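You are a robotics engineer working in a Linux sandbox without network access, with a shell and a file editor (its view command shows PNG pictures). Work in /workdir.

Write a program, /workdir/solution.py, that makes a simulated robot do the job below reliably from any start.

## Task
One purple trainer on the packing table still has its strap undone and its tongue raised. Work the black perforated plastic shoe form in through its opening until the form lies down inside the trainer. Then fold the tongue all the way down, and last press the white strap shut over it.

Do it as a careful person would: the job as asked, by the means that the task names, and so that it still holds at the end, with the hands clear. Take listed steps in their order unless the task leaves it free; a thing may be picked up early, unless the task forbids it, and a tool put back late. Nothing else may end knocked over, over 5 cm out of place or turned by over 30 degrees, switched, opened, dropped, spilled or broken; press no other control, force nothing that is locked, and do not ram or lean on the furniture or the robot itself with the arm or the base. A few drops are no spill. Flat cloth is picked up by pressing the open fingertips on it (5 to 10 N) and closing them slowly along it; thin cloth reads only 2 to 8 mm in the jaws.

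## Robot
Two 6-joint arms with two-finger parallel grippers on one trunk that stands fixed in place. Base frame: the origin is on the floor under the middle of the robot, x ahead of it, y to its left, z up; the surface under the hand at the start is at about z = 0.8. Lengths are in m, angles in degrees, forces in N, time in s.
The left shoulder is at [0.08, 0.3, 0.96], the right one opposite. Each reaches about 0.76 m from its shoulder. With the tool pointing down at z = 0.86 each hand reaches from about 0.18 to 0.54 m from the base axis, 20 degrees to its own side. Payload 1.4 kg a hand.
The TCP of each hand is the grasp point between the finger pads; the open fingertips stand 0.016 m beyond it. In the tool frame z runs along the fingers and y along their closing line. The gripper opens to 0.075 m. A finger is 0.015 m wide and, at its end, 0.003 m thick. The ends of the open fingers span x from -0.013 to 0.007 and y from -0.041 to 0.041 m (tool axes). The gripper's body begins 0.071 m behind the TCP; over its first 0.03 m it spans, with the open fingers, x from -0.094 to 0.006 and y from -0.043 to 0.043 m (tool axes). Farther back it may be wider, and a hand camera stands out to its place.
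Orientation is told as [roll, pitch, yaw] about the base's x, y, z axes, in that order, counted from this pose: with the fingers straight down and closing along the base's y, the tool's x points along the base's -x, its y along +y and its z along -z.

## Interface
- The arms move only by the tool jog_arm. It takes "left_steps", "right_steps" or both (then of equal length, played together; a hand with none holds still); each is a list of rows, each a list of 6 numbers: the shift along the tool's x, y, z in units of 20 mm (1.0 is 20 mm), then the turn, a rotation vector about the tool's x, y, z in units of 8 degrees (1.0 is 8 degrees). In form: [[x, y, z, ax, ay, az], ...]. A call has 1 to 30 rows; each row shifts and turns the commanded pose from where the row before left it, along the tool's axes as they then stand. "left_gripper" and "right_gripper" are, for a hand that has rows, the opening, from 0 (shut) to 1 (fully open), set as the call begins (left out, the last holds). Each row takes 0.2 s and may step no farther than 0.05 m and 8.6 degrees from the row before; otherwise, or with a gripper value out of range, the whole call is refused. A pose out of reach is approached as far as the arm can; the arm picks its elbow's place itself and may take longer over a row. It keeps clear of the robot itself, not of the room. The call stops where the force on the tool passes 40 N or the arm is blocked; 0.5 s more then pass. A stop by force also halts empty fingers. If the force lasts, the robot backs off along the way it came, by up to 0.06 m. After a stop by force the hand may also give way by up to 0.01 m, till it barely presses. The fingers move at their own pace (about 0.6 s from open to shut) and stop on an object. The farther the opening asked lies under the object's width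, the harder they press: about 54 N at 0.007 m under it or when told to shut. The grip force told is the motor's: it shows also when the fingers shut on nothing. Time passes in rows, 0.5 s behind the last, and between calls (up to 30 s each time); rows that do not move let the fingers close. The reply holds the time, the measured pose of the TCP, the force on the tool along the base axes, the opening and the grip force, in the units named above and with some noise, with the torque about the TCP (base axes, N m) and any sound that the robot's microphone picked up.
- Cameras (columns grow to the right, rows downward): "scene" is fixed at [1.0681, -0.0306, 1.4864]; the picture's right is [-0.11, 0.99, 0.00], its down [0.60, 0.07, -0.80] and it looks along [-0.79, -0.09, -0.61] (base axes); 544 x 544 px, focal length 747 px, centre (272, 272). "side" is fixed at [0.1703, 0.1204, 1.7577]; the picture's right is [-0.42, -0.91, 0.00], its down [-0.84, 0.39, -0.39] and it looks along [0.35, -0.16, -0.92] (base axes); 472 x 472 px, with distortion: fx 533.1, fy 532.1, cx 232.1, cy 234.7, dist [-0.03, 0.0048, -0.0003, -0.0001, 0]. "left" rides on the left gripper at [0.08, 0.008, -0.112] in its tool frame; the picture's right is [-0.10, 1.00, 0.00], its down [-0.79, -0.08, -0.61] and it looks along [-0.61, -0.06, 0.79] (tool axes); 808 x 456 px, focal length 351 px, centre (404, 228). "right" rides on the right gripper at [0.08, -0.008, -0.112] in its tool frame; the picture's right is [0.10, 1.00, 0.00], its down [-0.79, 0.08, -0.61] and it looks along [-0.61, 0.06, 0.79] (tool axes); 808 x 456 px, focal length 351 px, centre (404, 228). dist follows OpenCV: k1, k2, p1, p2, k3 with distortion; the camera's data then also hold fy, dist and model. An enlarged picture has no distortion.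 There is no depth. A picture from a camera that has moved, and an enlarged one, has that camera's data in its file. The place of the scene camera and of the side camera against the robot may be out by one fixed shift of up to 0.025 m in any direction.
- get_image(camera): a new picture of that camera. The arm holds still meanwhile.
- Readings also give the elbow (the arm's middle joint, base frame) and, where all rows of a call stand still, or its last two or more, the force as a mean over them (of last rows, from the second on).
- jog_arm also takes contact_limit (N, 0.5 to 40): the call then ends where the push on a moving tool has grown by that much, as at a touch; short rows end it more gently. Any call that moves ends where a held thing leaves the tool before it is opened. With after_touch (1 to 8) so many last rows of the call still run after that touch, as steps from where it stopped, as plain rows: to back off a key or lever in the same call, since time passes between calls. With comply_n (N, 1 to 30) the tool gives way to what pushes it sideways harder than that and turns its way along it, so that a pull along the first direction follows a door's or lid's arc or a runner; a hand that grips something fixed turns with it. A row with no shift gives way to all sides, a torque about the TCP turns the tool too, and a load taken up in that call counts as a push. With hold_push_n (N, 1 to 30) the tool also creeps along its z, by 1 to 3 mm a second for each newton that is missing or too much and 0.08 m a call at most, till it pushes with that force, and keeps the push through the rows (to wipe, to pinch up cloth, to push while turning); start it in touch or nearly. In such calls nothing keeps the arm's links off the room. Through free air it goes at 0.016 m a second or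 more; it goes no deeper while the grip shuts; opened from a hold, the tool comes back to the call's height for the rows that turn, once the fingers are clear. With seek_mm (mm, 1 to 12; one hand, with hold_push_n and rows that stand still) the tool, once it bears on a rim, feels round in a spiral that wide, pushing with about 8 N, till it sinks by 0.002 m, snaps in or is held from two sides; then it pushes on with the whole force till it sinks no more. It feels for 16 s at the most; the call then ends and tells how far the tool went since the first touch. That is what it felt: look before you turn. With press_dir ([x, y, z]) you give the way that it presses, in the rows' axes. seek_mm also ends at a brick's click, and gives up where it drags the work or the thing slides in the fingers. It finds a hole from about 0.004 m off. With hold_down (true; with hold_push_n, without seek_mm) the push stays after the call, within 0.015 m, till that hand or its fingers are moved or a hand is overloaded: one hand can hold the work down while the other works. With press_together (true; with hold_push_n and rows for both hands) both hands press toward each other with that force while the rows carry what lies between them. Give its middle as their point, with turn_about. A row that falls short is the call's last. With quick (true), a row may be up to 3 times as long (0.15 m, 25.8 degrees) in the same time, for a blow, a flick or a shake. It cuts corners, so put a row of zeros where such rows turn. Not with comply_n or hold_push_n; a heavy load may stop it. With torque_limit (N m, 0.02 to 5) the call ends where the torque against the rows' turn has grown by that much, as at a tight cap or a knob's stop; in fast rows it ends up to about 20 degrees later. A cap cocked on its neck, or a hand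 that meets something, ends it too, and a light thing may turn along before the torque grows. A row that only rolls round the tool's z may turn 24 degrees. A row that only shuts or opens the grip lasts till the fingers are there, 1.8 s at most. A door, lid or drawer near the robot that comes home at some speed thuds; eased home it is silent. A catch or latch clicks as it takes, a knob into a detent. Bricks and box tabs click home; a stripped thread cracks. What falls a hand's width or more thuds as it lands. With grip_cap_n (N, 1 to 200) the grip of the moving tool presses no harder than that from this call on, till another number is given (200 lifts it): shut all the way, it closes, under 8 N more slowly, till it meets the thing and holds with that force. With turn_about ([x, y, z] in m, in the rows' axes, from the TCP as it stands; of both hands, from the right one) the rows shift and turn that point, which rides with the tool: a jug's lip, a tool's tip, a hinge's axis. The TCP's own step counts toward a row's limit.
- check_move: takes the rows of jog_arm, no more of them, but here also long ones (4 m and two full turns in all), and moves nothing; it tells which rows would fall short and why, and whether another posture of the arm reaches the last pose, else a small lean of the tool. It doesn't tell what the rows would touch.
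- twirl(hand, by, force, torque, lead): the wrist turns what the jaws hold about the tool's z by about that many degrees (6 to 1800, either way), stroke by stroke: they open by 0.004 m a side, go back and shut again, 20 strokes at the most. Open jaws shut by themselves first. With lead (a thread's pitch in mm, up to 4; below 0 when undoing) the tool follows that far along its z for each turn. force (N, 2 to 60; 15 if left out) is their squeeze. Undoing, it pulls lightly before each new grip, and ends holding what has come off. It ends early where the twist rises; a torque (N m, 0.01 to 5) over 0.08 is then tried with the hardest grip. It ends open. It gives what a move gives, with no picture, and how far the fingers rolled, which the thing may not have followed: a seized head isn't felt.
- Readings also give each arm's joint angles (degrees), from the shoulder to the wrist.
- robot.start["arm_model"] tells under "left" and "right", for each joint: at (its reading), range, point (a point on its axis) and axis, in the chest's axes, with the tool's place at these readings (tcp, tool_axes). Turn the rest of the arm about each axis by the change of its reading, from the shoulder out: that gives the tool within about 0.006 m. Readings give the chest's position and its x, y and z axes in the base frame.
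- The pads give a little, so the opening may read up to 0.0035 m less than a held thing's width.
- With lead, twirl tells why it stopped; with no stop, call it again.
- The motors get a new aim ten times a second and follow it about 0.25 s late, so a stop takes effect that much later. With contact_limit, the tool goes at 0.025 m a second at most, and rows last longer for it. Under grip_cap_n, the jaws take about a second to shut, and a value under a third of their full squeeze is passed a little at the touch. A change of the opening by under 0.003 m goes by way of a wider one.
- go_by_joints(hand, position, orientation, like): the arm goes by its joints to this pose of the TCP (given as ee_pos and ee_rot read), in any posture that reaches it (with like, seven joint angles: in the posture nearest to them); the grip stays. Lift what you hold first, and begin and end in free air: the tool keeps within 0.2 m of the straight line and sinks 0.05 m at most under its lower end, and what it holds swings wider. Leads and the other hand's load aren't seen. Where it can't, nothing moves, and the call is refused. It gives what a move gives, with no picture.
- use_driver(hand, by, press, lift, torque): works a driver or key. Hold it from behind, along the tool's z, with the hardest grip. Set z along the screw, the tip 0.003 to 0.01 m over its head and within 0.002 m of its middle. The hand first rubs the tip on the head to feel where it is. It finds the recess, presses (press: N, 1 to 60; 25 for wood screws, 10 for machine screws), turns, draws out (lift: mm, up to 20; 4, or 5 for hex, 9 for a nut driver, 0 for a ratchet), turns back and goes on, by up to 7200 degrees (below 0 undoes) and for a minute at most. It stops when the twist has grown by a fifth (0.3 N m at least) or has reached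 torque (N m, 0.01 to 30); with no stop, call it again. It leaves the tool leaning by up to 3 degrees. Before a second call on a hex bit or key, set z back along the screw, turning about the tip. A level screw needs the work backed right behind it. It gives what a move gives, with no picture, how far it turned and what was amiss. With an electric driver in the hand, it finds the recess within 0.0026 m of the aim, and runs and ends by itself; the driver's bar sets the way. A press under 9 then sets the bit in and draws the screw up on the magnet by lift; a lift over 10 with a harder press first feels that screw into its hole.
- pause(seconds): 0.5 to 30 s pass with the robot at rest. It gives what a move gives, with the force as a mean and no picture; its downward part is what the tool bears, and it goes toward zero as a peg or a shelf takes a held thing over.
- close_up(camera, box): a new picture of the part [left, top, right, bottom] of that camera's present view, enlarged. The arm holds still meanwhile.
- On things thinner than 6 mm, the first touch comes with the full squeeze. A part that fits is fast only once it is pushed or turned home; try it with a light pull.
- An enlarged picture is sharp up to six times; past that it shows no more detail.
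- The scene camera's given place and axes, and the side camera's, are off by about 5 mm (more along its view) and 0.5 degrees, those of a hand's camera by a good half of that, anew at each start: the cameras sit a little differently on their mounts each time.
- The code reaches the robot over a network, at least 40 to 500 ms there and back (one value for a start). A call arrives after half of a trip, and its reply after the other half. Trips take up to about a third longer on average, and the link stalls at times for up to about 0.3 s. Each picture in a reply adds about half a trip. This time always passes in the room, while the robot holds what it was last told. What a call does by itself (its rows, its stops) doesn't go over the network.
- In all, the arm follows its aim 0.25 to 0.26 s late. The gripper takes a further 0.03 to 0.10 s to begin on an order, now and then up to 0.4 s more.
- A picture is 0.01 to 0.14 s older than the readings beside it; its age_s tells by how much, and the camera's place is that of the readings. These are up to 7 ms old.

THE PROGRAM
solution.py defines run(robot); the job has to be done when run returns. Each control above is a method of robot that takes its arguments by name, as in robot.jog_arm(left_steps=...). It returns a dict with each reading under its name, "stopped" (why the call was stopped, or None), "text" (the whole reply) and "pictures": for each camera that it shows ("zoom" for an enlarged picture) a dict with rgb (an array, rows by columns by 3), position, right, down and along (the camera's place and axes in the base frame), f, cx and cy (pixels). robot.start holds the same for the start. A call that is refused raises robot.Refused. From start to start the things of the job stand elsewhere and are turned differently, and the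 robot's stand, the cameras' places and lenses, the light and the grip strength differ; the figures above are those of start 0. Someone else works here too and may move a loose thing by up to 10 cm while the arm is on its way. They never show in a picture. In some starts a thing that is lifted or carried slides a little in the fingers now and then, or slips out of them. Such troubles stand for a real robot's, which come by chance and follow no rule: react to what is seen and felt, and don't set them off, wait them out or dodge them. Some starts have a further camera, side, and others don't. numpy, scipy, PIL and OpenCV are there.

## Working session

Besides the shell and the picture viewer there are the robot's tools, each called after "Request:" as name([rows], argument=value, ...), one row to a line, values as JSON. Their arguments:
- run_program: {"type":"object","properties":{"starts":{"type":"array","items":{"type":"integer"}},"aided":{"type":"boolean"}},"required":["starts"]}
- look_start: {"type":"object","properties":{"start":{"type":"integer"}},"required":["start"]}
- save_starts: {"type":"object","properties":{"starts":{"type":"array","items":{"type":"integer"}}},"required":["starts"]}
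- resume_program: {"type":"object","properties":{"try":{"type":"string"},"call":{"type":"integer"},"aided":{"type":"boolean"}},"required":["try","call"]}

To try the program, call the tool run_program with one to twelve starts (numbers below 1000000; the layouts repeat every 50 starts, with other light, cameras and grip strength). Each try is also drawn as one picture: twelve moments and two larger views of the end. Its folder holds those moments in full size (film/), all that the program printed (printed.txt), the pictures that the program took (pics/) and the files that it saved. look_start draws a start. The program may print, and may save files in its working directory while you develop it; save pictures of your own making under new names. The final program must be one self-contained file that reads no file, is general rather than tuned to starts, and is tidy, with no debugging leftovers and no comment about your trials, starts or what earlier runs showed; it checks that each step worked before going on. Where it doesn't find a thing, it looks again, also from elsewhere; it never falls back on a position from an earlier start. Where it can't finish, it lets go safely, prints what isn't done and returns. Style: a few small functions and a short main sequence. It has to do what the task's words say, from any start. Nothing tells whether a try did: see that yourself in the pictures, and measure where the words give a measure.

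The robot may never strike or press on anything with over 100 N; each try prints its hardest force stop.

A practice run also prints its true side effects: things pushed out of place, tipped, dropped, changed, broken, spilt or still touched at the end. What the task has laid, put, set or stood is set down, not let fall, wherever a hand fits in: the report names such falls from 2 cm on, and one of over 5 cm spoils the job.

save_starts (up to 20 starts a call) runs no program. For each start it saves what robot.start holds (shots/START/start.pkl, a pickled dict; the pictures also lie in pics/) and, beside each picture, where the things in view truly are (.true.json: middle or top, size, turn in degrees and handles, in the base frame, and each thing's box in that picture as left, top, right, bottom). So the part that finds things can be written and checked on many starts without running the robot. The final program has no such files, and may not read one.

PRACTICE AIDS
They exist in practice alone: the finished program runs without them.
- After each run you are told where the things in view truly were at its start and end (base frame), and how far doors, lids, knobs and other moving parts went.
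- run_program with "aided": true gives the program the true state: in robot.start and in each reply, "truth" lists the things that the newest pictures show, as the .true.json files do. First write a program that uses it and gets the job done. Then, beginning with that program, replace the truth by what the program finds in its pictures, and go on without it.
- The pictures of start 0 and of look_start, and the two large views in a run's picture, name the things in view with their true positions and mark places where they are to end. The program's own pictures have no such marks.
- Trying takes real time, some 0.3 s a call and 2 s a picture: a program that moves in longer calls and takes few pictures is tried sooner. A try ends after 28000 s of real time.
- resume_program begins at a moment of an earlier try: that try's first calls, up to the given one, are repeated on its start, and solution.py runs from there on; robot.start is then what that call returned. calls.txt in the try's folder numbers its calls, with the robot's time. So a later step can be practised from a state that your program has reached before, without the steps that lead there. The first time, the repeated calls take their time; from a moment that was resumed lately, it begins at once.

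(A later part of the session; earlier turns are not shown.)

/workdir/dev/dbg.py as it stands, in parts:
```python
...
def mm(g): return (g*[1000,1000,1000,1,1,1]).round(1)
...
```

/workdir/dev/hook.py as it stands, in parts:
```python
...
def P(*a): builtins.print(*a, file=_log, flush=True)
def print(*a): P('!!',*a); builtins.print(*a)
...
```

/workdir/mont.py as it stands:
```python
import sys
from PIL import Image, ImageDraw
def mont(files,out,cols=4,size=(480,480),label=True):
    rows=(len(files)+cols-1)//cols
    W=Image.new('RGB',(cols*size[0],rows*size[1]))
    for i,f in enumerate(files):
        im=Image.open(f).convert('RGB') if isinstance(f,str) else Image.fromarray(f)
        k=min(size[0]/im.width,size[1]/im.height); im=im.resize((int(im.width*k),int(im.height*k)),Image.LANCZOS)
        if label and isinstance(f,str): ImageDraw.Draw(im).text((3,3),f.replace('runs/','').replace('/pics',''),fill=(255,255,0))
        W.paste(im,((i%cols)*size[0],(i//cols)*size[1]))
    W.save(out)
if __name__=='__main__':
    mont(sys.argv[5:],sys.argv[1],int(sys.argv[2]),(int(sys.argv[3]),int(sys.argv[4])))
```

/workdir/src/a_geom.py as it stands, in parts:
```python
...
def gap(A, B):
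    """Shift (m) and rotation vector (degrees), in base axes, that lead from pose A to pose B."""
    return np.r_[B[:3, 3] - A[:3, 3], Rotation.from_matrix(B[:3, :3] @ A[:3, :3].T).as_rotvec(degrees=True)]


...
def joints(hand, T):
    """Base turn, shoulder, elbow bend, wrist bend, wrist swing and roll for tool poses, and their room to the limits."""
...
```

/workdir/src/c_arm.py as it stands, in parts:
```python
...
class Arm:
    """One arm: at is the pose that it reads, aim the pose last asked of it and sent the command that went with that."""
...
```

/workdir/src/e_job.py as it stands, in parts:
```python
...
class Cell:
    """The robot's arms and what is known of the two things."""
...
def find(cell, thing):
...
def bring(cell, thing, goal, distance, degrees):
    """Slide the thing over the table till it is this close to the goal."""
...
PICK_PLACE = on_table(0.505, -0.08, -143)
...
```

```bash
cd /workdir && cat src/e_job.py; cat dev/hook.py dev/dbg.py mk.sh brief.sh lg.sh ed.py
```

```text
# ---------------------------------------------------------------- finding things and sliding them about

class Cell:
    """The robot's arms and what is known of the two things."""

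    def __init__(self, robot):
        self.robot = robot
        self.left, self.right = Arm(robot, "left"), Arm(robot, "right")
        self.form, self.trainer = Form(), Trainer()

    def park(self, but=None):
        for arm in (self.left, self.right):
            if arm is not but:
                arm.park()

    def views(self):
        """Pictures of the table from one place after another."""
        self.park()
        for camera in ("side", "scene"):
            if camera in self.robot.start["pictures"]:
                yield View(self.robot.get_image(camera=camera)["pictures"][camera])
        for arm, outward in ((self.right, 0), (self.right, -35), (self.left, -10), (self.left, -45)):
            self.park(but=arm)
            arm.park(outward)
            yield arm.look()


def find(cell, thing):
    for view in cell.views():
        share, T = search(view, thing)
        if share > 0.7 and (thing is cell.trainer or not cell.trainer.covers(T)):
            thing.pose = flat(T)
            return
    raise Unfinished(f"the {thing.name} is nowhere to be seen")


def look_at(arm, thing):
    """Correct the thing's pose by the hand's camera, which also takes out the hand's own error."""
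    guesses = [flat(thing.pose) @ shift(z=z) @ turn("z", yaw) @ rest
               for z in (0, -0.008, 0.008) for yaw in (0, -10, 10) for rest in thing.rests]
    view = arm.look()
    share, T = fit(view, thing, guesses, 0.035, LOOSE)
    if share < 0.5:
        thing.pose = None
        raise Unfinished(f"the {thing.name} is not where it was")
    thing.overturned = bool(T[2, 2] < 0)
    thing.pose = T @ inv(thing.rests[thing.overturned])
    return view


def refine(view, thing, enough=0.6):
    """Take a small correction from a closer view, if the thing shows well in it."""
    rest = thing.rests[thing.overturned]
    share, T = fit(view, thing, [thing.pose @ rest], 0.008, LEVEL)
    if share > enough:
        thing.pose = T @ inv(rest)


def hover(arm, thing, grip, jaws):
    """Go to above the place of a grip, upright enough for the camera to see the thing from above."""
    T = thing.pose @ grip
    lean = np.degrees(np.arcsin(-T[2, 0]))
    arm.travel(arm.above(T @ turn("y", max(lean - 15, 0)), 0.075), jaws)
    look_at(arm, thing)


def drag(arm, thing, grip, path):
    """Take hold of the thing, slide it along the path and let go."""
    jaws = min(OPEN, grip.width + 0.03)
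    hover(arm, thing, grip.pose, jaws)
    arm.follow([arm.above(thing.pose @ grip.pose, 0.06)])
    arm.reach(arm.above(thing.pose @ grip.pose, 0.035))
    refine(arm.look(), thing)
    try:
        thing.close_on(arm, thing.pose @ grip.pose)
        if abs(arm.width - grip.width) > 0.009:
            raise Unfinished(f"the fingers have missed the {thing.name}")
        hold = inv(flat(thing.pose)) @ arm.at
        arm.follow(path[1:] @ hold, step=0.02)
        thing.pose = flat(arm.at @ inv(hold))
    finally:
        arm.grip(jaws, grip_cap_n=200)
        arm.follow([arm.above(arm.at, 0.05)], step=0.01)


def bring(cell, thing, goal, distance, degrees):
    """Slide the thing over the table till it is this close to the goal."""
    if thing.pose is None:
        find(cell, thing)
    for _ in range(6):
        if near(thing.pose, goal, distance, degrees):
            return
        hand, grip, path = plan_slide(thing, goal)
        arm = getattr(cell, hand)
        cell.park(but=arm)
        drag(arm, thing, grip, path)
    raise Unfinished(f"the {thing.name} does not get to its place")


# ---------------------------------------------------------------- the job

WORK_PLACE = on_table(0.505, -0.33, 178)  # side-on to the right arm, with the heel toward the form
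PICK_PLACE = on_table(0.505, -0.08, -143)
TURN_PLACE = on_table(0.5, 0.07, 180)
WALL_GRIP = tool(-18, -39, 6, -35, 194, -15)  # on the form's left wall, with one finger inside its open end
BEHIND_WALL = shift(0.007, -0.03) @ WALL_GRIP
HELD = tool(-16.5, -50, 2, -42, 193, -25)  # the form gives way a little to that pinch
RIM_GRIP = tool(-21, -30, 21, -35, 194)  # on the wall of a form that lies on its back

# The form's way in the trainer's frame: x, y, z of its nose (mm) and how far the nose points down.
BESIDE = [(-45, -50, 120, 35)]
ENTRY = [(0, -50, 115, 42), (0, -48, 94, 48), (0, -10, 51, 45), (0, 7, 35, 42), (0, 22, 24, 38), (0, 42, 19, 30)]
WITHDRAWAL = [(0, 22, 34, 36), (0, 5, 70, 45)]

# Fingertip paths in the trainer's frame, as arguments of tool().
VIEWPOINT = (0, 10, 195, 5)
SEAT = [(0, -22, 140, 20), (0, -38, 100, 20), (0, -36, 65, 20), (0, -30, 25, 20)]
TONGUE_SWEEP = [(0, 72, 170, 10), (0, 72, 118, 10), (0, 25, 118, 10), (0, 5, 110, 10), (0, -9, 98, 10), (0, -12, 60, 10)]
STRAP_SWEEP = [(-50, -35, 195, 20), (-110, -35, 175, 20, 180, -26), (-114, 3, 135, 20, 180, -26), (-50, 3, 123, 20, 180, -15),
               (-30, 3, 118, 20, 180, -12), (-10, 3, 108, 20, 180, -9), (12, 3, 92, 20, 180, -6), (16, 3, 52, 20, 180, -6)]


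def trace(cell, points, step=0.006):
    return cell.right.follow([cell.trainer.pose @ tool(*point) for point in points], step=step)


def press(cell, points, width):
    """Sweep the fingertips through the points and ease them off; the height (mm) at which they met resistance."""
    cell.right.grip(width, grip_cap_n=200)
    if not (trace(cell, points[:1], 0.02) and trace(cell, points[1:])):
        raise Unfinished("the arm was stopped on its way")
    height = cell.right.tips(cell.trainer.pose)[2]
    x, y, _, *leans = points[-1]
    trace(cell, [(x, y, height + 6, *leans)], 0.003)
    trace(cell, [(x, y, 135, *leans)], 0.012)
    return height


def survey(cell):
    """Have the trainer at the work place and look down on it; the colour seen in the front part of its opening."""
    arm, trainer = cell.right, cell.trainer
    bring(cell, trainer, WORK_PLACE, 0.03, 12)
    cell.park(but=arm)
    arm.travel(trainer.pose @ tool(*VIEWPOINT))
    arm.grip(OPEN)
    view = look_at(arm, trainer)
    if not near(trainer.pose, WORK_PLACE, 0.03, 12):
        raise Unfinished("the trainer is not at the work place")
    return view.colour(trainer.pose @ shift(0, 0.003, 0.09))


def turn_over(arm, form):
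    """Pinch the upturned wall, stand the form on its nose away from the trainer and let it tip onto its base."""
    arm.reach(arm.above(form.pose @ RIM_GRIP, 0.03))
    refine(arm.look(), form)
    arm.follow([shift(z=0.02) @ form.pose @ RIM_GRIP, form.pose @ RIM_GRIP], step=0.005)
    arm.pinch()
    upended = shift(z=0.061) @ TURN_PLACE @ turn("x", -108) @ RIM_GRIP
    arm.follow([shift(z=0.03) @ arm.at, shift(z=0.02) @ upended, upended], step=0.012)
    arm.grip(0.02)
    arm.follow([shift(y=-0.05, z=0.005) @ upended], step=0.005)
    form.pose = None


def pick_form(arm, form):
    """Slip a finger into the form's open end, along the table, and pinch its wall."""
    arm.reach(arm.above(form.pose @ BEHIND_WALL, 0.012))
    refine(arm.look(), form)
    arm.follow([shift(z=-0.012) @ form.pose @ BEHIND_WALL], step=0.005)
    level = shift(z=arm.at[2, 3] - (form.pose @ BEHIND_WALL)[2, 3] + 0.001) @ form.pose
    arm.follow([level @ BEHIND_WALL, level @ WALL_GRIP], step=0.004)
    arm.pinch()


def lead_form(cell, points, grip, step):
    poses = [pose(np.divide(nose, 1000)) @ turn("x", -pitch) @ shift(y=-0.0535) for *nose, pitch in points]
    return cell.right.follow(cell.trainer.pose @ poses @ grip, step=step)


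def carry_form(cell):
    """Lift the form to beside the opening and see how it sits in the fingers; the tool's pose in its frame."""
    arm, form, place = cell.right, cell.form, cell.form.pose
    form.pose, form.lifted = None, True
    lift = [shift(z=0.003) @ arm.at, shift(z=0.035) @ place @ HELD, shift(z=0.13) @ place @ turn("x", -15) @ HELD]
    if not (arm.follow(lift, step=0.015) and lead_form(cell, BESIDE, HELD, 0.015)) and "left the tool" in arm.reply["stopped"]:
        raise Unfinished("the shoe form has slipped out of the fingers")
    view, expected = arm.look(), arm.at @ inv(HELD)
    share, T = fit(view, form, [expected], 0.012, IN_HAND)
    if share < 0.5 or norm(gap(T, expected)[3:]) > 15:
        arm.follow(lift[::-1], step=0.01)
        arm.grip(0.02)
        arm.follow([place @ BEHIND_WALL], step=0.006)
        raise Unfinished("the shoe form does not sit right in the fingers")
    view.hide(T, SHELL)
    refine(view, cell.trainer, 0.35)
    return inv(T) @ arm.at


def fetch_form(cell):
    """Take the form from the table and lead it into the opening, nose first."""
    arm, form = cell.right, cell.form
    bring(cell, cell.trainer, WORK_PLACE, 0.03, 12)
    bring(cell, form, PICK_PLACE, 0.02, 6)
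    survey(cell)
    hover(arm, form, WALL_GRIP, 0.018)
    if not near(form.pose, PICK_PLACE, 0.03, 11):
        raise Unfinished("the shoe form is not at its place")
    if form.overturned:
        turn_over(arm, form)
        raise Unfinished("the shoe form had to be turned over")
    pick_form(arm, form)
    grip = carry_form(cell)
    lead_form(cell, ENTRY, grip, 0.005)
    arm.grip(0.01)
    lead_form(cell, WITHDRAWAL, grip, 0.004)


def insert_form(cell):
    if not cell.form.lifted or survey(cell) != "black":
        fetch_form(cell)
    if not 38 < press(cell, SEAT, 0.016) < 70:
        raise Unfinished("the shoe form does not lie in the trainer")


def fold_tongue(cell):
    survey(cell)
    if not 72 < press(cell, TONGUE_SWEEP, 0.02) < 100:
        raise Unfinished("the tongue is not down")
    cell.trainer.tongue = 0


def press_strap(cell):
    survey(cell)
    if press(cell, STRAP_SWEEP, 0) > 106 or survey(cell) != "white":
        raise Unfinished("the strap is not shut")
    cell.trainer.strap_shut = True


def put_trainer_back(cell):
    if cell.trainer.home is not None:
        bring(cell, cell.trainer, cell.trainer.home, 0.033, 15)


def attempt(step, cell, tries=10):
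    """Do the step; after a mishap let go, back off and begin it anew."""
    for _ in range(tries):
        try:
            step(cell)
            return True
        except Unfinished as mishap:
            print(f"{step.__name__}: {mishap}")
            if cell.right.width < 0.005:
                cell.right.grip(0.02)
    return False


def run(robot):
    cell = Cell(robot)
    steps = [insert_form, fold_tongue, press_strap]
    while steps and attempt(steps[0], cell):
        steps.pop(0)
    if not attempt(put_trainer_back, cell):
        steps.append(put_trainer_back)
    cell.park()
    if steps:
        print("Not done:", ", ".join(step.__name__ for step in steps))

# ---- debug hooks
_last={}
print0=print
import builtins
def P(*a): builtins.print(*a, file=_log, flush=True)
def print(*a): P('!!',*a); builtins.print(*a)
_send=Arm.send
import sys
def _send2(self,rows,grip,**o):
    ok=_send(self,rows,grip,**o); _last['r']=self.reply
    f=sys._getframe(1); names=[]
    while f and len(names)<3: names.append(f.f_code.co_name); f=f.f_back
    if 'park' in names and ok: return ok
    if names[0]=='grip' and grip is not None: return ok
    st=state(self.reply); 
    if st!=_last.get('st') or not ok or names[0]=='grip':
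        c=_last.get('cell'); tip=self.tips(c.trainer.pose).round() if 'trace' in names and c.trainer.pose is not None else mm(gap(self.aim,self.at))[:3]
        P('%.0fs'%self.reply['time_s'],self.hand[0],'<'.join(n for n in names if n!='follow'),tip,'w%.0f'%(self.width*1e3),'F%.0f'%self.force[2],(self.reply['stopped'] or '')[:70],'|',st if st!=_last.get('st') else '')
    _last['st']=st
    return ok
Arm.send=_send2
_fit=fit
def fit(view,thing,guesses,reach,spread,least=.4):
    s,T=_fit(view,thing,guesses,reach,spread,least)
    t=truth(_last.get('r',{}),'form' if 'form' in thing.name else 'right trainer')
    P('   see',thing.name,'%.2f'%s,mm(gap(tpose(t),T)) if t else (T[:3,3].round(3),yaw_of(T).round(),T[2,2].round(2)))
    save(draw(view,thing.outline,T),thing.name[-4:]); return s,T
_init=Cell.__init__
def _init2(self,robot):
    arms(robot); _init(self,robot); _last['cell']=self
Cell.__init__=_init2

_survey=survey
def survey(cell):
    v=_survey(cell); P('colour',v); return v
_press=press
def press(cell,pts,w):
    h=_press(cell,pts,w); P('seat' if pts is SEAT else 'tongue' if pts is TONGUE_SWEEP else 'strap','%d'%h); return h
import pickle, time
_log = open('log.txt', 'w')
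np.set_printoptions(suppress=True, linewidth=200, precision=3)
def P(*a): print(*a, file=_log, flush=True)
def mm(g): return (g*[1000,1000,1000,1,1,1]).round(1)
def truth(r, name):
    ts = [t for t in r.get('truth',[]) if name in t['name']]
    if len(ts)>1:
        s=[t for t in r['truth'] if 'right trainer' in t['name']]
        if s: ts.sort(key=lambda t:norm(np.subtract(t['centre'],s[0]['centre'])))
    return ts[0] if ts else None
def tpose(t): return on_table(t['centre'][0],t['centre'][1],t['yaw'])
def state(r):
    s,f,t,st=[truth(r,n) for n in ('right trainer','form','tongue','loop strap')]
    o=''
    if s: o+='shoe %s %s t%s'%(s['centre'],s['yaw'],s['tilt'])
    if f and s: o+=' form %s y%.0f t%s %s'%((apply(inv(tpose(s)),f['centre'])*1000).round(),wrap(f['yaw']-s['yaw']),f['tilt'],f['foot_top_z'])
    elif f: o+=' formW %s y%s t%s'%(f['centre'],f['yaw'],f['tilt'])
    for n,k in (('tongue','tg'),('loop strap','st'),('strap end','se'),('outer side','co'),('inner side','ci')):
        t=truth(r,n)
        if t and abs(t['now']-{'tg':75,'st':88,'se':70.4}.get(k,0))>.3: o+=' %s %s'%(k,t['now'])
    return o
_n=[0]
def zoom(robot,c,cam='scene',rad=.16,name=''):
    if cam not in robot.start['pictures']: return None
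    v=View(robot.start['pictures'][cam]); T=pose(c); u=v.pixels(T,[0,0,0]); n=v.rgb.shape[0]; w=min(n,int(2*rad*v.scale(T)))
    a=np.clip(u-w/2,0,n-w).astype(int)
    r=robot.close_up(camera=cam,box=[int(a[0]),int(a[1]),int(a[0])+w,int(a[1])+w])
    save(r['pictures']['zoom']['rgb'],cam+name); return r
def save(im,name=''):
    _n[0]+=1; cv2.imwrite('d%02d_%s.png'%(_n[0],name),np.asarray(im).astype(np.uint8)[...,::-1])
def draw(view,outline,T,im=None,col=(255,0,0)):
    if im is None:
        im=view.rgb.astype(np.uint8).copy(); im[view.hidden>0,2]=120
    for u in view.drawn(outline,T)[1]: cv2.circle(im,tuple(np.clip(u,-999,2000).round().astype(int).tolist()),1,col,-1)
    return im

def rep(a,n):
    P('%.0fs'%a.reply['time_s'],n,'lag',mm(gap(a.aim,a.at))[:3],'w',a.width,'F',a.force.round(),(a.reply['stopped'] or '')[:70],'|',state(a.reply))
def seeform(a,F,F0=None):
    v=a.look(); sh=v.black(F); s,F1=slide(v,sh,form_outline,F,.03); b,F2=snap(v,sh,form_outline,F1,F,np.array([.01,.01,.01,3,3,3]))
    P('form %.2f %.2f'%(s,b),mm(gap(F if F0 is None else F0,F2))); save(draw(v,form_outline,F2),'f'); return F2
def seeshoe(a,S,S0=None,G=None,tongue=75):
    v=a.look(); ol=lambda e:trainer_outline(e,tongue)
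    if G is not None: v.hide(a.at@inv(G),SHELL)
    sh=v.purple(); s,S1=slide(v,sh,ol,S,.03); b,S2=snap(v,sh,ol,S1,S,np.array([.01,.01,.01,3,3,3]))
    P('shoe %.2f %.2f'%(s,b),mm(gap(S if S0 is None else S0,S2))); save(draw(v,ol,S2),'s'); return S2
def seeheld(a,G):
    v=a.look(); H=a.at@inv(G); b,H=snap(v,v.black(H),form_outline,H,H,np.array([.005,.005,.005,5,5,5])); save(draw(v,form_outline,H),'h'); P('held',b,mm(gap(G,inv(H)@a.at)))
def go(a,T,**k):
    a.reach(T,**k)
def arms(robot):
    s=robot.start
    for c in ('scene','side','left','right'):
        try:
            if c not in s['pictures']: s['pictures'].update(robot.get_image(camera=c)['pictures'])
        except robot.Refused: pass
    return Arm(robot,'left'),Arm(robot,'right')
def mv(a,T,**k): return a.follow([T],**k)
#!/bin/bash
cat /workdir/src/*.py /workdir/dev/dbg.py "$@" > /workdir/solution.py
python3 -m py_compile /workdir/solution.py
#!/bin/bash
# brief.sh run : one compact block per start
for d in /workdir/runs/$1_start*; do s=${d##*start}; echo "== $s: $(/workdir/lg.sh $1 $s | awk '
/^ see/{printf "%s%s ", substr($2,1,1), $3}
/grip<drag \[/{match($0,/w[0-9]+/); printf "%s%s ", toupper($2), substr($0,RSTART+1,RLENGTH-1)}
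/grip<pick_form/{printf "PICK "}
/^(seat|tongue|strap) /{printf "%s=%d ", $1,$2}
/^colour/{printf "%s ", $2}
/left the tool/{printf "SLIP "}
/^!!/{sub(/^!! [a-z_]*: /,""); printf "<%s> ", $0}')"; /workdir/lg.sh $1 $s | grep 'shoe' | tail -1 | cut -d'|' -f2; done
#!/bin/bash
# lg.sh run start [all]
sed 's/ t0 / /g; s/\[0.799, 0.83[67]\]//; s/<close_on//; s/<insert_form//; s/<attempt//; s/<ready_trainer//; s/<put_trainer_back//; s/stopped in row [0-9]* (\w* hand)//; s/; the comma.*|/|/; s/  */ /g; s/\. / /g; s/\.\]/]/g; s/\[ /[/g; s/ se [-0-9.]*//; s/shoe form/form/; s/, 0.852\]/]/; s/0\.\([0-9][0-9]\)/.\1/g; s/\.0 / /g; s/,//g' /workdir/runs/$1_start$2/log.txt
def sub(f,a,b):
    s=open(f).read(); assert s.count(a)==1,(f,a,s.count(a)); open(f,'w').write(s.replace(a,b))
def cut(f,a,b,new):
    s=open(f).read(); i=s.index(a); j=s.index(b,i) if b else len(s); open(f,'w').write(s[:i]+new+s[j:])
A,B,C,D,J=['/workdir/src/'+n for n in ('a_geom.py','b_see.py','c_arm.py','d_plan.py','e_job.py')]
```

```bash
cd /workdir && ./lg.sh 043 57 | head -90; echo ======; ./lg.sh 043 60 | head -50
```

```text
 see trainer .96 [-10.1 4.3 0 -0.1 -0 -0 ]
23s r travel<hover [2 1.4 3.6] w41 F0 | shoe [.452 -.105] 12 form [187 144 18] y-178 
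 see trainer .87 [8.6 -3.8 -3.3 -1.1 -0.8 -2.4]
 see trainer .77 [8.6 -3.7 -3.1 -1.1 -0.9 -2.5]
34s r grip<drag [0 -1 -1.4] w7 F-0 | shoe [.449 -.107] 15 form [198 135 18] y179 co 8.9
45s r drag<bring [0.6 0.3 0.5] w7 F1 | shoe [.52 -.324] -175 form [-119 -390 18] y9 co 10.3
48s r grip<drag<bring [0.5 -0.2 0.4] w41 F0 | shoe [.52 -.323] -175 form [-119 -389 18] y9 
 see form .90 [-10.3 3.9 -0.3 0 0 0 ]
 see form .86 [18 -22.2 16.7 -2.8 -1.3 1.5]
 see form .88 [19.6 -16.7 16.5 -2.9 -1.3 1.7]
88s l grip<drag [2.6 -2 18.9] w40 F-0 | shoe [.52 -.323] -175 form [-124 -390 18] y10 
91s l grip<drag<bring [2.8 -1.7 17.5] w75 F-0 | 
!! insert_form: the fingers have missed the form
 see form 1.00 [15.7 -23.3 18.2 -0.9 -0.6 1.2]
 see form .88 [10.4 -13.2 16.3 -0.9 -0.6 -0.3]
113s l grip<drag [2.1 -1.9 14.4] w40 F1 | shoe [.52 -.323] -175 form [-129 -390 18] y10 
116s l grip<drag<bring [1.2 -1.6 14.2] w75 F-0 | 
!! insert_form: the fingers have missed the form
 see form 1.00 [16.1 -23.3 17.1 -1.1 -0.7 1.8]
 see form .93 [11.5 -14.4 16.6 -1.1 -0.7 0.7]
138s l grip<drag [-0.3 -1.6 6.7] w46 F0 | shoe [.52 -.323] -175 form [-133 -392 18] y11 [0.8 .836]
141s l drag<bring [0 0 0] w42 F-1 : the held thing left the tool| shoe [.52 -.323] -175 form [-122 -360 18] y2 
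144s l grip<drag<bring [1.7 0.9 1.6] w75 F-0 | 
153s l travel<hover [0 0 0] w75 F-3 : the force on the tool passed its limit | 
 see form .19 [-51.6 -16.9 -11.7 0.1 0 27.6]
!! insert_form: the form is not where it was
 see form .93 [-10.6 3.9 -0.3 0 0 -0.3]
 see form .60 [31 -31.5 41 -22.9 177.8 15.4]
182s l drag<bring [0 0 0] w75 F-2 : the force on the tool passed its limit a | 
183s l reach<drag [0 0 0] w75 F-4 : the force on the tool passed its limit a | 
 see form .33 [23.7 -18.4 39.9 -21 177.8 15.4]
186s l close_on<drag [0 0 0] w75 F0 : the force on the tool passed its limit a | 
188s l close_on<drag [0 0 0] w75 F-6 : the force on the tool passed its limit a | 
193s l grip<drag [12.1 -2.2 27.8] w40 F-1 | shoe [.52 -.323] -175 form [-129 -360 18] y4 
196s l grip<drag<bring [13.1 -2.5 32.9] w75 F-2 | 
!! insert_form: the fingers have missed the form
 see form .84 [14.2 -37.3 9.2 0.3 -0.3 4.8]
 see form .85 [6.2 -35.8 9.2 0.3 -0.3 5.2]
213s l close_on<drag [11.4 -3.1 33.1] w75 F1 | shoe [.52 -.323] -175 form [-131 -361 18] y5 
220s l grip<drag [8.2 -0.2 16.3] w41 F-2 | 
222s l grip<drag<bring [8.3 -0.5 16.6] w75 F-1 | 
!! insert_form: the fingers have missed the form
 see form .94 [16.6 -33.4 13 0.1 -0.4 4.8]
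 see form .89 [13 -32.7 13.2 0.1 -0.4 4.6]
241s l close_on<drag [10.9 -1.8 19.5] w75 F0 | shoe [.52 -.323] -175 form [-135 -364 18] y7 
246s l grip<drag [10.3 -3.2 27.5] w41 F0 | 
249s l grip<drag<bring [7.9 -2.3 18.1] w75 F-0 | 
!! insert_form: the fingers have missed the form
 see form 1.00 [13.3 -31.1 14.2 -0 -0.5 3.3]
 see form .91 [8 -27.7 14.4 -0 -0.5 2.2]
266s l close_on<drag [14.3 -2 35.6] w75 F2 | shoe [.52 -.323] -175 form [-136 -364 18] y7 
273s l grip<drag [7.3 -1.8 14.3] w40 F-0 | 
276s l grip<drag<bring [7.3 -1.8 14 ] w75 F0 | 
!! insert_form: the fingers have missed the form
 see form 1.00 [14.6 -31.2 14.4 0 -0.5 3.5]
 see form .86 [13.7 -27.5 14.8 -0 -0.5 3.6]
300s l grip<drag [5.6 -1.5 15.9] w40 F0 | 
302s l grip<drag<bring [9.8 -2.7 32.2] w75 F-1 | 
!! insert_form: the fingers have missed the form
 see form 1.00 [14.1 -30.9 15.8 -0 -0.5 3.6]
 see form .94 [8.8 -24.4 15.5 -0 -0.5 2.4]
319s l close_on<drag [14 -2.2 34.6] w75 F2 | shoe [.52 -.323] -175 form [-138 -363 18] y9 
325s l grip<drag [6 -3.3 19.9] w41 F0 | 
328s l grip<drag<bring [5.9 -3.4 20.5] w75 F-2 | 
!! insert_form: the fingers have missed the form
 see form 1.00 [14.4 -28 16.6 -0.3 -0.6 2.6]
 see form 1.00 [15.9 -24.6 16.8 -0.3 -0.6 1.7]
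350s l grip<drag [8.9 -2.6 44.5] w41 F-2 | 
353s l grip<drag<bring [7.9 -2.3 38.9] w75 F1 | 
!! insert_form: the fingers have missed the form
 see trainer .88 [-5.7 -0.2 -5.4 0.1 0.1 -1.6]
 see trainer .73 [-6 2.2 -6.2 -0 0 -2.4]
386s r grip<drag [-6.6 6.8 -1.2] w6 F-0 | shoe [.519 -.32 .855] -172 t3 form [-158 -352 18] y6 co 7.1
398s r drag<bring [2.1 0.5 1.1] w6 F-1 | shoe [.458 -.11 .856] 16 t3 form [206 108 18] y178 co 7.0
401s r grip<drag<bring [2.9 -1.2 1.3] w41 F0 | shoe [.458 -.111] 15 form [204 113 18] y179 
!! Not done: insert_form fold_tongue press_strap
======
 see trainer .90 [8 -3.1 0.1 -0.1 -0 -0.4]
22s r travel<hover [1.2 2.2 1.7] w41 F3 | shoe [.543 -.149] -11 form [-64 176 18] y108 
 see trainer .85 [-3.3 3.4 -4.3 -1.7 1.7 4.3]
 see trainer .68 [-0.8 5.8 -3.9 -1.3 1.7 3.7]
32s r grip<drag [-1.3 -0.3 4.5] w8 F1 | shoe [.548 -.153 .853] -15 t1 form [-82 174 18] y112 ci 6.4
42s r drag<bring [1.5 0.7 -1.3] w8 F0 | shoe [.502 -.323 .854] 172 t1 form [38 -357 18] y-75 ci 3.1
45s r grip<drag<bring [1.4 0.4 -1.3] w41 F-1 | shoe [.502 -.322] 172 form [38 -356 18] y-75 
 see form 1.00 [7 -2.6 -0.2 0 -0 -0.2]
 see form 1.00 [2.3 -13.4 -3.4 -0.3 -0.2 5.3]
71s r reach<drag [-1.3 -2 -2.6] w75 F-1 | shoe [.502 -.322] 172 form [22 -345 18] y-62 
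 see form .74 [8.2 -7.1 -4 -0.4 -0.1 2.7]
81s r grip<drag [0.7 0.5 1.4] w52 F0 | shoe [.502 -.322] 172 form [19 -342 18] y-61 [0.8 .837]
85s r drag<bring [2.8 -0.4 2.3] w52 F1 | shoe [.502 -.322] 172 form [45 -368 20] y8 t4 [0.8 .841]
88s r grip<drag<bring [4.7 0.7 4.3] w75 F2 | shoe [.502 -.322] 172 form [46 -367 18] y9 
 see form .98 [3 -6.2 0.8 0.2 0.1 -2 ]
 see form .78 [3.9 -5.5 1.9 0.2 0 -2 ]
124s l grip<drag [-0.3 -0.3 1.7] w53 F1 | shoe [.502 -.322] 172 form [44 -368 18] y9 [0.8 .836]
128s l drag<bring [0.4 0.8 3.5] w53 F-1 | shoe [.502 -.322] 172 form [33 -247 19] y47 [.801 .838]
132s l grip<drag<bring [1.6 2.1 4.1] w75 F-0 | shoe [.502 -.322] 172 form [33 -247 18] y46 
155s r grip<survey<survey [-1 0.2 0.6] w75 F-0 | 
 see trainer .94 [-9.7 4.9 -5.6 -0.3 3.6 4.8]
colour purple
 see form .93 [6.6 -4.8 -1.2 -0.3 0.1 3.7]
166s r reach<pick_form [3.4 0.3 4.9] w18 F2 | shoe [.502 -.322] 172 form [34 -246 18] y48 
 see form 1.00 [7.7 6.2 -0.4 -0.3 0.2 2.8]
172s r pick_form<fetch_form [1.6 0.2 -0.2] w18 F1 | shoe [.502 -.322] 172 form [29 -242 18] y48 
175s r grip<pinch<pick_form [2.5 -0 1.2] w0 F1 | shoe [.502 -.322] 172 form [24 -245 20] y45 t5 [.799 .842]
177s r grip<pinch<pick_form [2.6 -0 1.3] w0 F0 | 
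180s r carry_form<fetch_form [1.3 -1.1 -1.9] w0 F-2 | shoe [.502 -.322] 172 form [38 -249 143] y39 t18 [.909 .977]
184s r lead_form<carry_form [1.4 -1.2 3.7] w0 F-3 | shoe [.502 -.322] 172 form [-26 -100 160] y-10 t33 [.914 1.006]
 see form .90 [13.2 3 143.8 37.3 -7.6 9.3]
 see trainer .16 [-2.1 4.3 -5.5 -0.2 3.6 1.1]
194s r lead_form<fetch_form [27.1 6.3 42.4] w0 F11 | shoe [.532 -.387] 175 form [20 -72 109] y-4 t22 [.87 .947]
196s r grip<fetch_form [3.5 1 2 ] w10 F1 | shoe [.531 -.388] 175 form [350 39 -782] y126 [0.0 .037]
203s r grip<press<press [0.3 -1.5 -0.7] w16 F-2 | 
210s r trace<press [2 -30 32] w16 F4 | shoe [.535 -.388] 172 form [351 57 -782] y129 [0.0 .037]
seat 31
!! insert_form: the form does not lie in the trainer
219s r grip<survey<survey [-0.6 0.5 3.2] w75 F-0 | 
 see trainer .20 [-12.4 32.4 2.4 0.2 -0.5 -5.9]
!! insert_form: the trainer is not where it was
 see trainer .98 [5.5 -3.7 -0.2 0.2 -0 0.1]
 see trainer .86 [-12.7 -8.3 -4.5 -2.2 4.3 4 ]
 see trainer .58 [-8.3 -9.5 -3 -2.4 4.3 3.3]
249s r grip<drag [6.4 -0.5 1.7] w7 F1 | shoe [.528 -.386] 169 form [341 76 -782] y132 [0.0 .037] ci 0.9
251s r drag<bring [3.8 -1.8 1.6] w7 F-0 | shoe [.513 -.32] 170 form [316 133 -782] y131 [0.0 .037] ci 0.6
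254s r grip<drag<bring [4.2 -1.6 2.6] w41 F-1 | shoe [.513 -.32] 170 form [316 133 -782] y131 [0.0 .037]
267s r grip<survey<survey [-0.8 -0.3 1.8] w75 F-2 | 
 see trainer .94 [-9.9 3.6 -6.2 -0.5 3.6 4.6]
colour purple
```

```bash
cd /workdir && ./brief.sh 043; cat dev/t8.py dev/common.py; ls runs | tail -20
```

```text
== 51: t1.00 t.78 t.61 R8 f.89 f1.00 f.92 L52 f.83 f.81 L52 t.91 purple f1.00 f.84 f.88 t.60 seat=59 t.91 black tongue=89 t.80 purple strap=95 t.81 white t.73 t.59 R8 
 shoe [.509 -.07] -112 form [2 2 40] y1 t3 [.819 .86] tg -0 st -0.0
== 53: t.87 t.80 t.81 R7 f.46 f.94 f1.00 f.68 L52 t.86 purple f.91 <the form is not at its place> f.90 f.83 R53 t.71 purple f.89 f.82 f.77 t.52 seat=57 t.66 black tongue=89 t.47 <the trainer is not where it was> t.66 t.87 t.77 purple strap=96 t.78 white t.80 t.76 R70 
 shoe [.52 -.293] 1 form [2 -0 40] y3 t3 [.819 .861] tg -0 st -0.0
== 56: t.91 t.67 t.68 R8 f1.00 f.91 f.00 L39 <the fingers have missed the form> f.25 <the form is not where it was> f1.00 f.91 f.75 L52 t.75 purple f.97 f.96 f.90 t.74 seat=54 t.68 black tongue=82 t.74 purple strap=86 t.78 white t.71 t.59 R8 
 shoe [.589 -.208] -48 form [2 -4 40] y2 t3 [.819 .861] tg -0 st -0.0
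== 57: t.96 t.87 t.77 R7 f.90 f.86 f.88 L40 <the fingers have missed the form> f1.00 f.88 L40 <the fingers have missed the form> f1.00 f.93 L46 SLIP f.19 <the form is not where it was> f.93 f.60 f.33 L40 <the fingers have missed the form> f.84 f.85 L41 <the fingers have missed the form> f.94 f.89 L41 <the fingers have missed the form> f1.00 f.91 L40 <the fingers have missed the form> f1.00 f.86 L40 <the fingers have missed the form> f1.00 f.94 L41 <the fingers have missed the form> f1.00 f1.00 L41 <the fingers have missed the form> t.88 t.73 R6 <!! Not done: insert_form fold_tongue press_strap> 
 shoe [.458 -.111] 15 form [204 113 18] y179 
== 58: t.93 t.90 t.81 R7 f1.00 f.96 f.87 R52 f.89 f.82 L52 f1.00 f1.00 R53 t.93 purple f.98 f1.00 f.85 t.52 seat=47 t.94 black tongue=78 t.83 purple strap=85 t.78 white t.83 t.79 R68 
 shoe [.515 -.277] 9 form [2 3 40] y-8 t3 [.819 .861] tg -0 st -0.0
== 60: t.90 t.85 t.68 R8 f1.00 f1.00 f.74 R52 f.98 f.78 L53 t.94 purple f.93 f1.00 f.90 t.16 seat=31 <the form does not lie in the trainer> t.20 <the trainer is not where it was> t.98 t.86 t.58 R7 t.94 purple f.46 f.47 f.23 f.32 f.26 f.28 <the form is nowhere to be seen> t.92 purple f.53 f.47 f.61 f.29 f.28 f.28 <the form is nowhere to be seen> t.93 purple f.51 f.47 f.60 f.32 f.29 f.39 <the form is nowhere to be seen> t.93 purple f.51 f.51 f.23 f.38 f.28 f.25 <the form is nowhere to be seen> t.94 purple f.50 f.51 f.23 f.33 f.28 f.35 <the form is nowhere to be seen> t.94 purple f.51 f.49 f.23 f.32 f.28 f.35 <the form is nowhere to be seen> t.93 purple f.51 f.50 f.67 f.38 f.29 f.29 <the form is nowhere to be seen> t.92 purple f.50 f.49 f.64 f.29 f.28 f.39 <the form is nowhere to be seen> t.87 t.75 R7 t.82 t.77 R8 <!! Not done: insert_form fold_tongue press_strap> 
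 shoe [.541 -.151] -10 form [-314 -304 -782] y-49 [0.0 .037] st 87.5
== 61: t.77 t.82 t.60 R8 f.97 f.98 f.96 L49 f.96 f.78 L52 t.90 purple f.97 f.79 f.88 t.55 seat=58 t.92 black tongue=89 t.79 purple strap=93 t.78 white t.71 t.60 R9 
 shoe [.563 -.196] -89 form [2 7 40] y2 t2 [.819 .86] tg -0 st -0.0
== 62: t.87 t.83 t.74 R6 f.96 f1.00 f.02 L39 <the fingers have missed the form> f.49 <the form is not where it was> f.93 f1.00 f.58 L51 SLIP f1.00 f1.00 L47 SLIP t.85 purple f1.00 f.92 f.88 t.80 seat=46 t.81 black tongue=76 t.71 purple strap=86 t.68 white t.80 t.76 R68 
 shoe [.613 -.193] 144 form [3 -2 40] y1 t3 [.819 .861] tg -0 st -0.0
exec(open('dev/common.py').read())
def seq(t,a,b):
    t.pose=a; s=''
    for k in range(5):
        if near(t.pose,b,.03,8): break
        try: h,G,path=plan_slide(t,b)
        except Unfinished: return s+'X'
        cost=G.cost
        s+=h[0]+('%d'%min(9,cost) if cost>=3 else ''); t.pose=path[-1]
    return s
f=Form()
for x,y in ((.42,.05),(.56,0),(.61,0),(.61,.26),(.66,.1),(.62,-.15)):
    print('%.2f %5.2f'%(x,y),''.join(' %-6s'%seq(f,on_table(x,y,yaw),PICK_PLACE) for yaw in range(-180,180,30)))
t=Trainer(); t0=time.time()
for shut in (0,1):
  t.strap_shut=shut; t.tongue=0 if shut else 75; g=Trainer.grips(t); t.grips=lambda:g; print(len(g))
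  for x,y in ((.45,-.1),(.52,-.03),(.57,-.15),(.6,-.05),(.62,-.2),(.645,-.12),(.66,-.05)):
    print('%.2f %5.2f'%(x,y),''.join(' %-6s'%seq(t,*[on_table(x,y,yaw),WORK_PLACE][::1-2*shut]) for yaw in range(-180,180,30)))
print(time.time()-t0)
import glob,sys,pickle,json,time
sys.path.insert(0,'/workdir')
from mont import mont
for _f in sorted(glob.glob('/workdir/src/*.py')): exec(compile(open(_f).read(),_f,'exec'))
np.set_printoptions(suppress=True,linewidth=200,precision=3)
def truth(r, name):
    ts = [t for t in r['truth'] if name in t['name']]
    return ts[0] if ts else None
def tpose(t): return on_table(t['centre'][0],t['centre'][1],t['yaw'])
def mm(g): return (g*[1000,1000,1000,1,1,1]).round(1)
def draw(view,outline,T,im=None,col=(255,0,0)):
    im=view.rgb.astype(np.uint8).copy() if im is None else im
    for u in view.drawn(outline,T)[1]: cv2.circle(im,tuple(np.clip(u,-999,2000).round().astype(int).tolist()),1,col,-1)
    return im
037_start4
037_start5
038_start17
038_start18
038_start19
038_start2
038_start4
038_start5
039_start18
040_start18
041_start18
042_start18
043_start51
043_start53
043_start56
043_start57
043_start58
043_start60
043_start61
043_start62
```

```bash
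cd /workdir && ls runs/043_start57 | head -20; sed -n 28,50p runs/043_start57/calls.txt | cut -c1-260; python3 dev/t8.py
```

```text
calls.txt
d01_iner.png
d02_iner.png
d03_iner.png
d04_form.png
d05_form.png
d06_form.png
d07_form.png
d08_form.png
d09_form.png
d10_form.png
d11_form.png
d12_form.png
d13_form.png
d14_form.png
d15_form.png
d16_form.png
d17_form.png
d18_form.png
d19_form.png
28 80.9 s jog_arm
29 82.7 s jog_arm
30 86.7 s jog_arm
31 88.1 s jog_arm
32 89.6 s jog_arm
33 90.9 s jog_arm
34 93.0 s jog_arm
35 96.6 s jog_arm
36 97.0 s get_image
37 99.3 s jog_arm
38 100.8 s jog_arm
39 102.0 s jog_arm
40 102.5 s get_image
41 106.9 s jog_arm
42 108.0 s jog_arm
43 112.0 s jog_arm
44 113.4 s jog_arm
45 114.9 s jog_arm
46 116.2 s jog_arm
47 118.3 s jog_arm
48 122.5 s jog_arm
49 123.0 s get_image
50 125.2 s jog_arm
0.42  0.05  l      r      r      l      l      lr     ll     ll     ll     ll     ll     lr    
0.56  0.00  l      l      l      l      l      rl     ll     ll     ll     rl     rl     rl    
0.61  0.00  l9l    l      l      l      rl     rl     r9l    ll     ll     rl     rl     rl    
0.61  0.26  l4l    l      l      l      l      ll     l4l    ll     ll     ll     ll     ll    
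0.66  0.10  l9l    l5     l      l      l5l    X      l9ll   llr    ll     ll     l5l    X     
0.62 -0.15  r5l    r4     r      rl     rl     rl     r5l    r5ll   rl     rl     rl     rl    
1457
0.45 -0.10  r      r      r      r      r      r      r      r      r      r      r      r     
0.52 -0.03  r      r      r      r      r      r      rr     rr     rr     r      r      r     
0.57 -0.15  r      r      r      r      r      r      rr     rr     r      r      r      r     
0.60 -0.05  r4     lr     r      r      r      r      rr     r6r    r6r    r6r    r4     r3    
0.62 -0.20  r      r      r      r      r      r      rr     rr     rr     r      r      r     
0.65 -0.12  r6     r3     r      r      r      rr     rr     r9r    r6r    r7r    r7r    r5    
0.66 -0.05  l9r    lr     r      r      r      rr     r5r    X      X      r7r    X      r9    
505
0.45 -0.10  r      r      r      r      r      r      r      r      r      r      r      r     
0.52 -0.03  r      r      r      r      r      r      rr     rl     r      r      r      r     
0.57 -0.15  r      r      r      r      r      r      rr     r      r      r      r      r     
0.60 -0.05  r6     rl     r      r      r      r      rr     rl4    rr3    r      r      r     
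0.62 -0.20  r6     r      r      r      r      r      rr     rr3    r      r      r      r     
0.65 -0.12  r9     r4     r      r      r      rr     rr4    rr9    rr3    r      r      r3    
0.66 -0.05  rr9    rl9    r4     r      r      rr4    rr6    rr9    rr8    rr4    rr3    rr5   
26.588278770446777
```

```bash
cd /workdir && cat > dev/e22.py <<'EOF'
_s3=Arm.send
def _send3(self,rows,grip,**o):
    ok=_s3(self,rows,grip,**o)
    P('     q',np.round(self.reply[self.hand+'_joint angles'],1),'model',joints(self.hand,self.at)[0].round(1),'sent',joints(self.hand,self.sent)[0].round(1),joints(self.hand,self.sent)[1].round(1),'lag',mm(gap(self.sent,self.at)))
    t=[l for l in self.reply['text'].splitlines() if not l.startswith(('left_','right_','time','chest','truth'))]
    if t: P('     T',' / '.join(t)[:300])
    return ok
Arm.send=_send3
def run(robot):
    cell=Cell(robot)
    find(cell,cell.trainer)
    for k in range(2):
        try: bring(cell,cell.form,PICK_PLACE,.02,6)
        except Unfinished as e: print(e)
EOF
./mk.sh dev/hook.py dev/e22.py
```

```text
(no output)
```

Request:
run_program(starts=[57], aided=true)

```text
start 57: the program ran to its end; ended at 71 s after 30 calls; force stops 3, the hardest at 40 N; side effects: none; picture: runs/044_start57/film.png
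truly, at the start (base frame, m): small shoe form middle [0.605, 0.075, 0.818], turned -166.0 degrees; small purple right trainer middle [0.452, -0.105, 0.852], turned 12.0 degrees; shoe tongue middle [0.446, -0.072, 0.903], turned to 75.0 degrees (shut 0.0, open 75.0); hook-and-loop strap middle [0.393, -0.115, 0.882], turned to 88.0 degrees (shut 0.0, open 88.0); inner side of the collar middle [0.432, -0.144, 0.871], turned to -0.0 degrees (shut 0.0, open 28.0); strap end middle [0.373, -0.118, 0.936], turned to 70.4 degrees (shut 0.0, open 70.0); outer side of the collar middle [0.487, -0.131, 0.871], turned to -0.0 degrees (shut 0.0, open 28.0); check card middle [0.73, 0.19, 0.8], turned -88.0 degrees; outer side of the collar middle [0.765, -0.379, 0.871], turned to -0.0 degrees (shut 0.0, open 28.0); inner side of the collar middle [0.77, -0.435, 0.871], turned to -0.0 degrees (shut 0.0, open 28.0); crepe rubber block middle [0.71, 0.06, 0.81], turned -78.0 degrees; strap end middle [0.802, -0.373, 0.869], turned to -0.0 degrees (shut 0.0, open 70.0); shoe tongue middle [0.797, -0.405, 0.879], turned to -0.0 degrees (shut 0.0, open 75.0); small purple left trainer middle [0.801, -0.405, 0.852], turned -86.0 degrees; hook-and-loop strap middle [0.805, -0.422, 0.883], turned to -0.0 degrees (shut 0.0, open 88.0); top drawer middle [0.662, 0.58, 0.661], slid to 0.0 (shut 0.0, open 0.415)
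truly, at the end (base frame, m): small shoe form middle [0.614, 0.077, 0.818], turned -162.0 degrees; small purple right trainer middle [0.452, -0.105, 0.852], turned 12.0 degrees; shoe tongue middle [0.446, -0.072, 0.903], turned to 75.0 degrees (shut 0.0, open 75.0); hook-and-loop strap middle [0.393, -0.115, 0.882], turned to 88.0 degrees (shut 0.0, open 88.0); crepe rubber block middle [0.71, 0.06, 0.81], turned -78.0 degrees; check card middle [0.73, 0.19, 0.8], turned -88.0 degrees; nail brush middle [0.83, 0.07, 0.816], turned -10.0 degrees; outer side of the collar middle [0.487, -0.131, 0.871], turned to -0.0 degrees (shut 0.0, open 28.0); inner side of the collar middle [0.432, -0.144, 0.871], turned to -0.0 degrees (shut 0.0, open 28.0); strap end middle [0.373, -0.118, 0.936], turned to 70.4 degrees (shut 0.0, open 70.0); shoe box middle [0.86, -0.16, 0.855], turned -180.0 degrees; sponge middle [0.98, 0.07, 0.816]; shoe cleaner bottle trigger middle [1.033, -0.045, 0.98], turned to -0.0 degrees (shut 0.0, open 20.0); shoe box lid middle [0.993, -0.16, 1.024], turned to 108.0 degrees (shut 0.0, open 125.0)
truly, parts that move: shoe tongue turns from 0 (shut) to 75 (open) degrees: 75 at the start, 75 to 75 on the way, 75 at the end; hook-and-loop strap turns from 0 (shut) to 88 (open) degrees: 88 at the start, 88 to 88 on the way, 88 at the end; inner side of the collar turns from 0 (shut) to 28 (open) degrees: -0 at the start, -0 to -0 on the way, -0 at the end; strap end turns from 0 (shut) to 70 (open) degrees: 70.4 at the start, 70.4 to 70.4 on the way, 70.4 at the end; outer side of the collar turns from 0 (shut) to 28 (open) degrees: -0 at the start, -0 to -0 on the way, -0 at the end; outer side of the collar turns from 0 (shut) to 28 (open) degrees: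 -0 at the start, -0 to -0 on the way, -0 at the end; inner side of the collar turns from 0 (shut) to 28 (open) degrees: -0 at the start, -0 to -0 on the way, -0 at the end; strap end turns from 0 (shut) to 70 (open) degrees: -0 at the start, -0 to -0 on the way, -0 at the end
the fingers have missed the shoe form
the fingers have missed the shoe form
```

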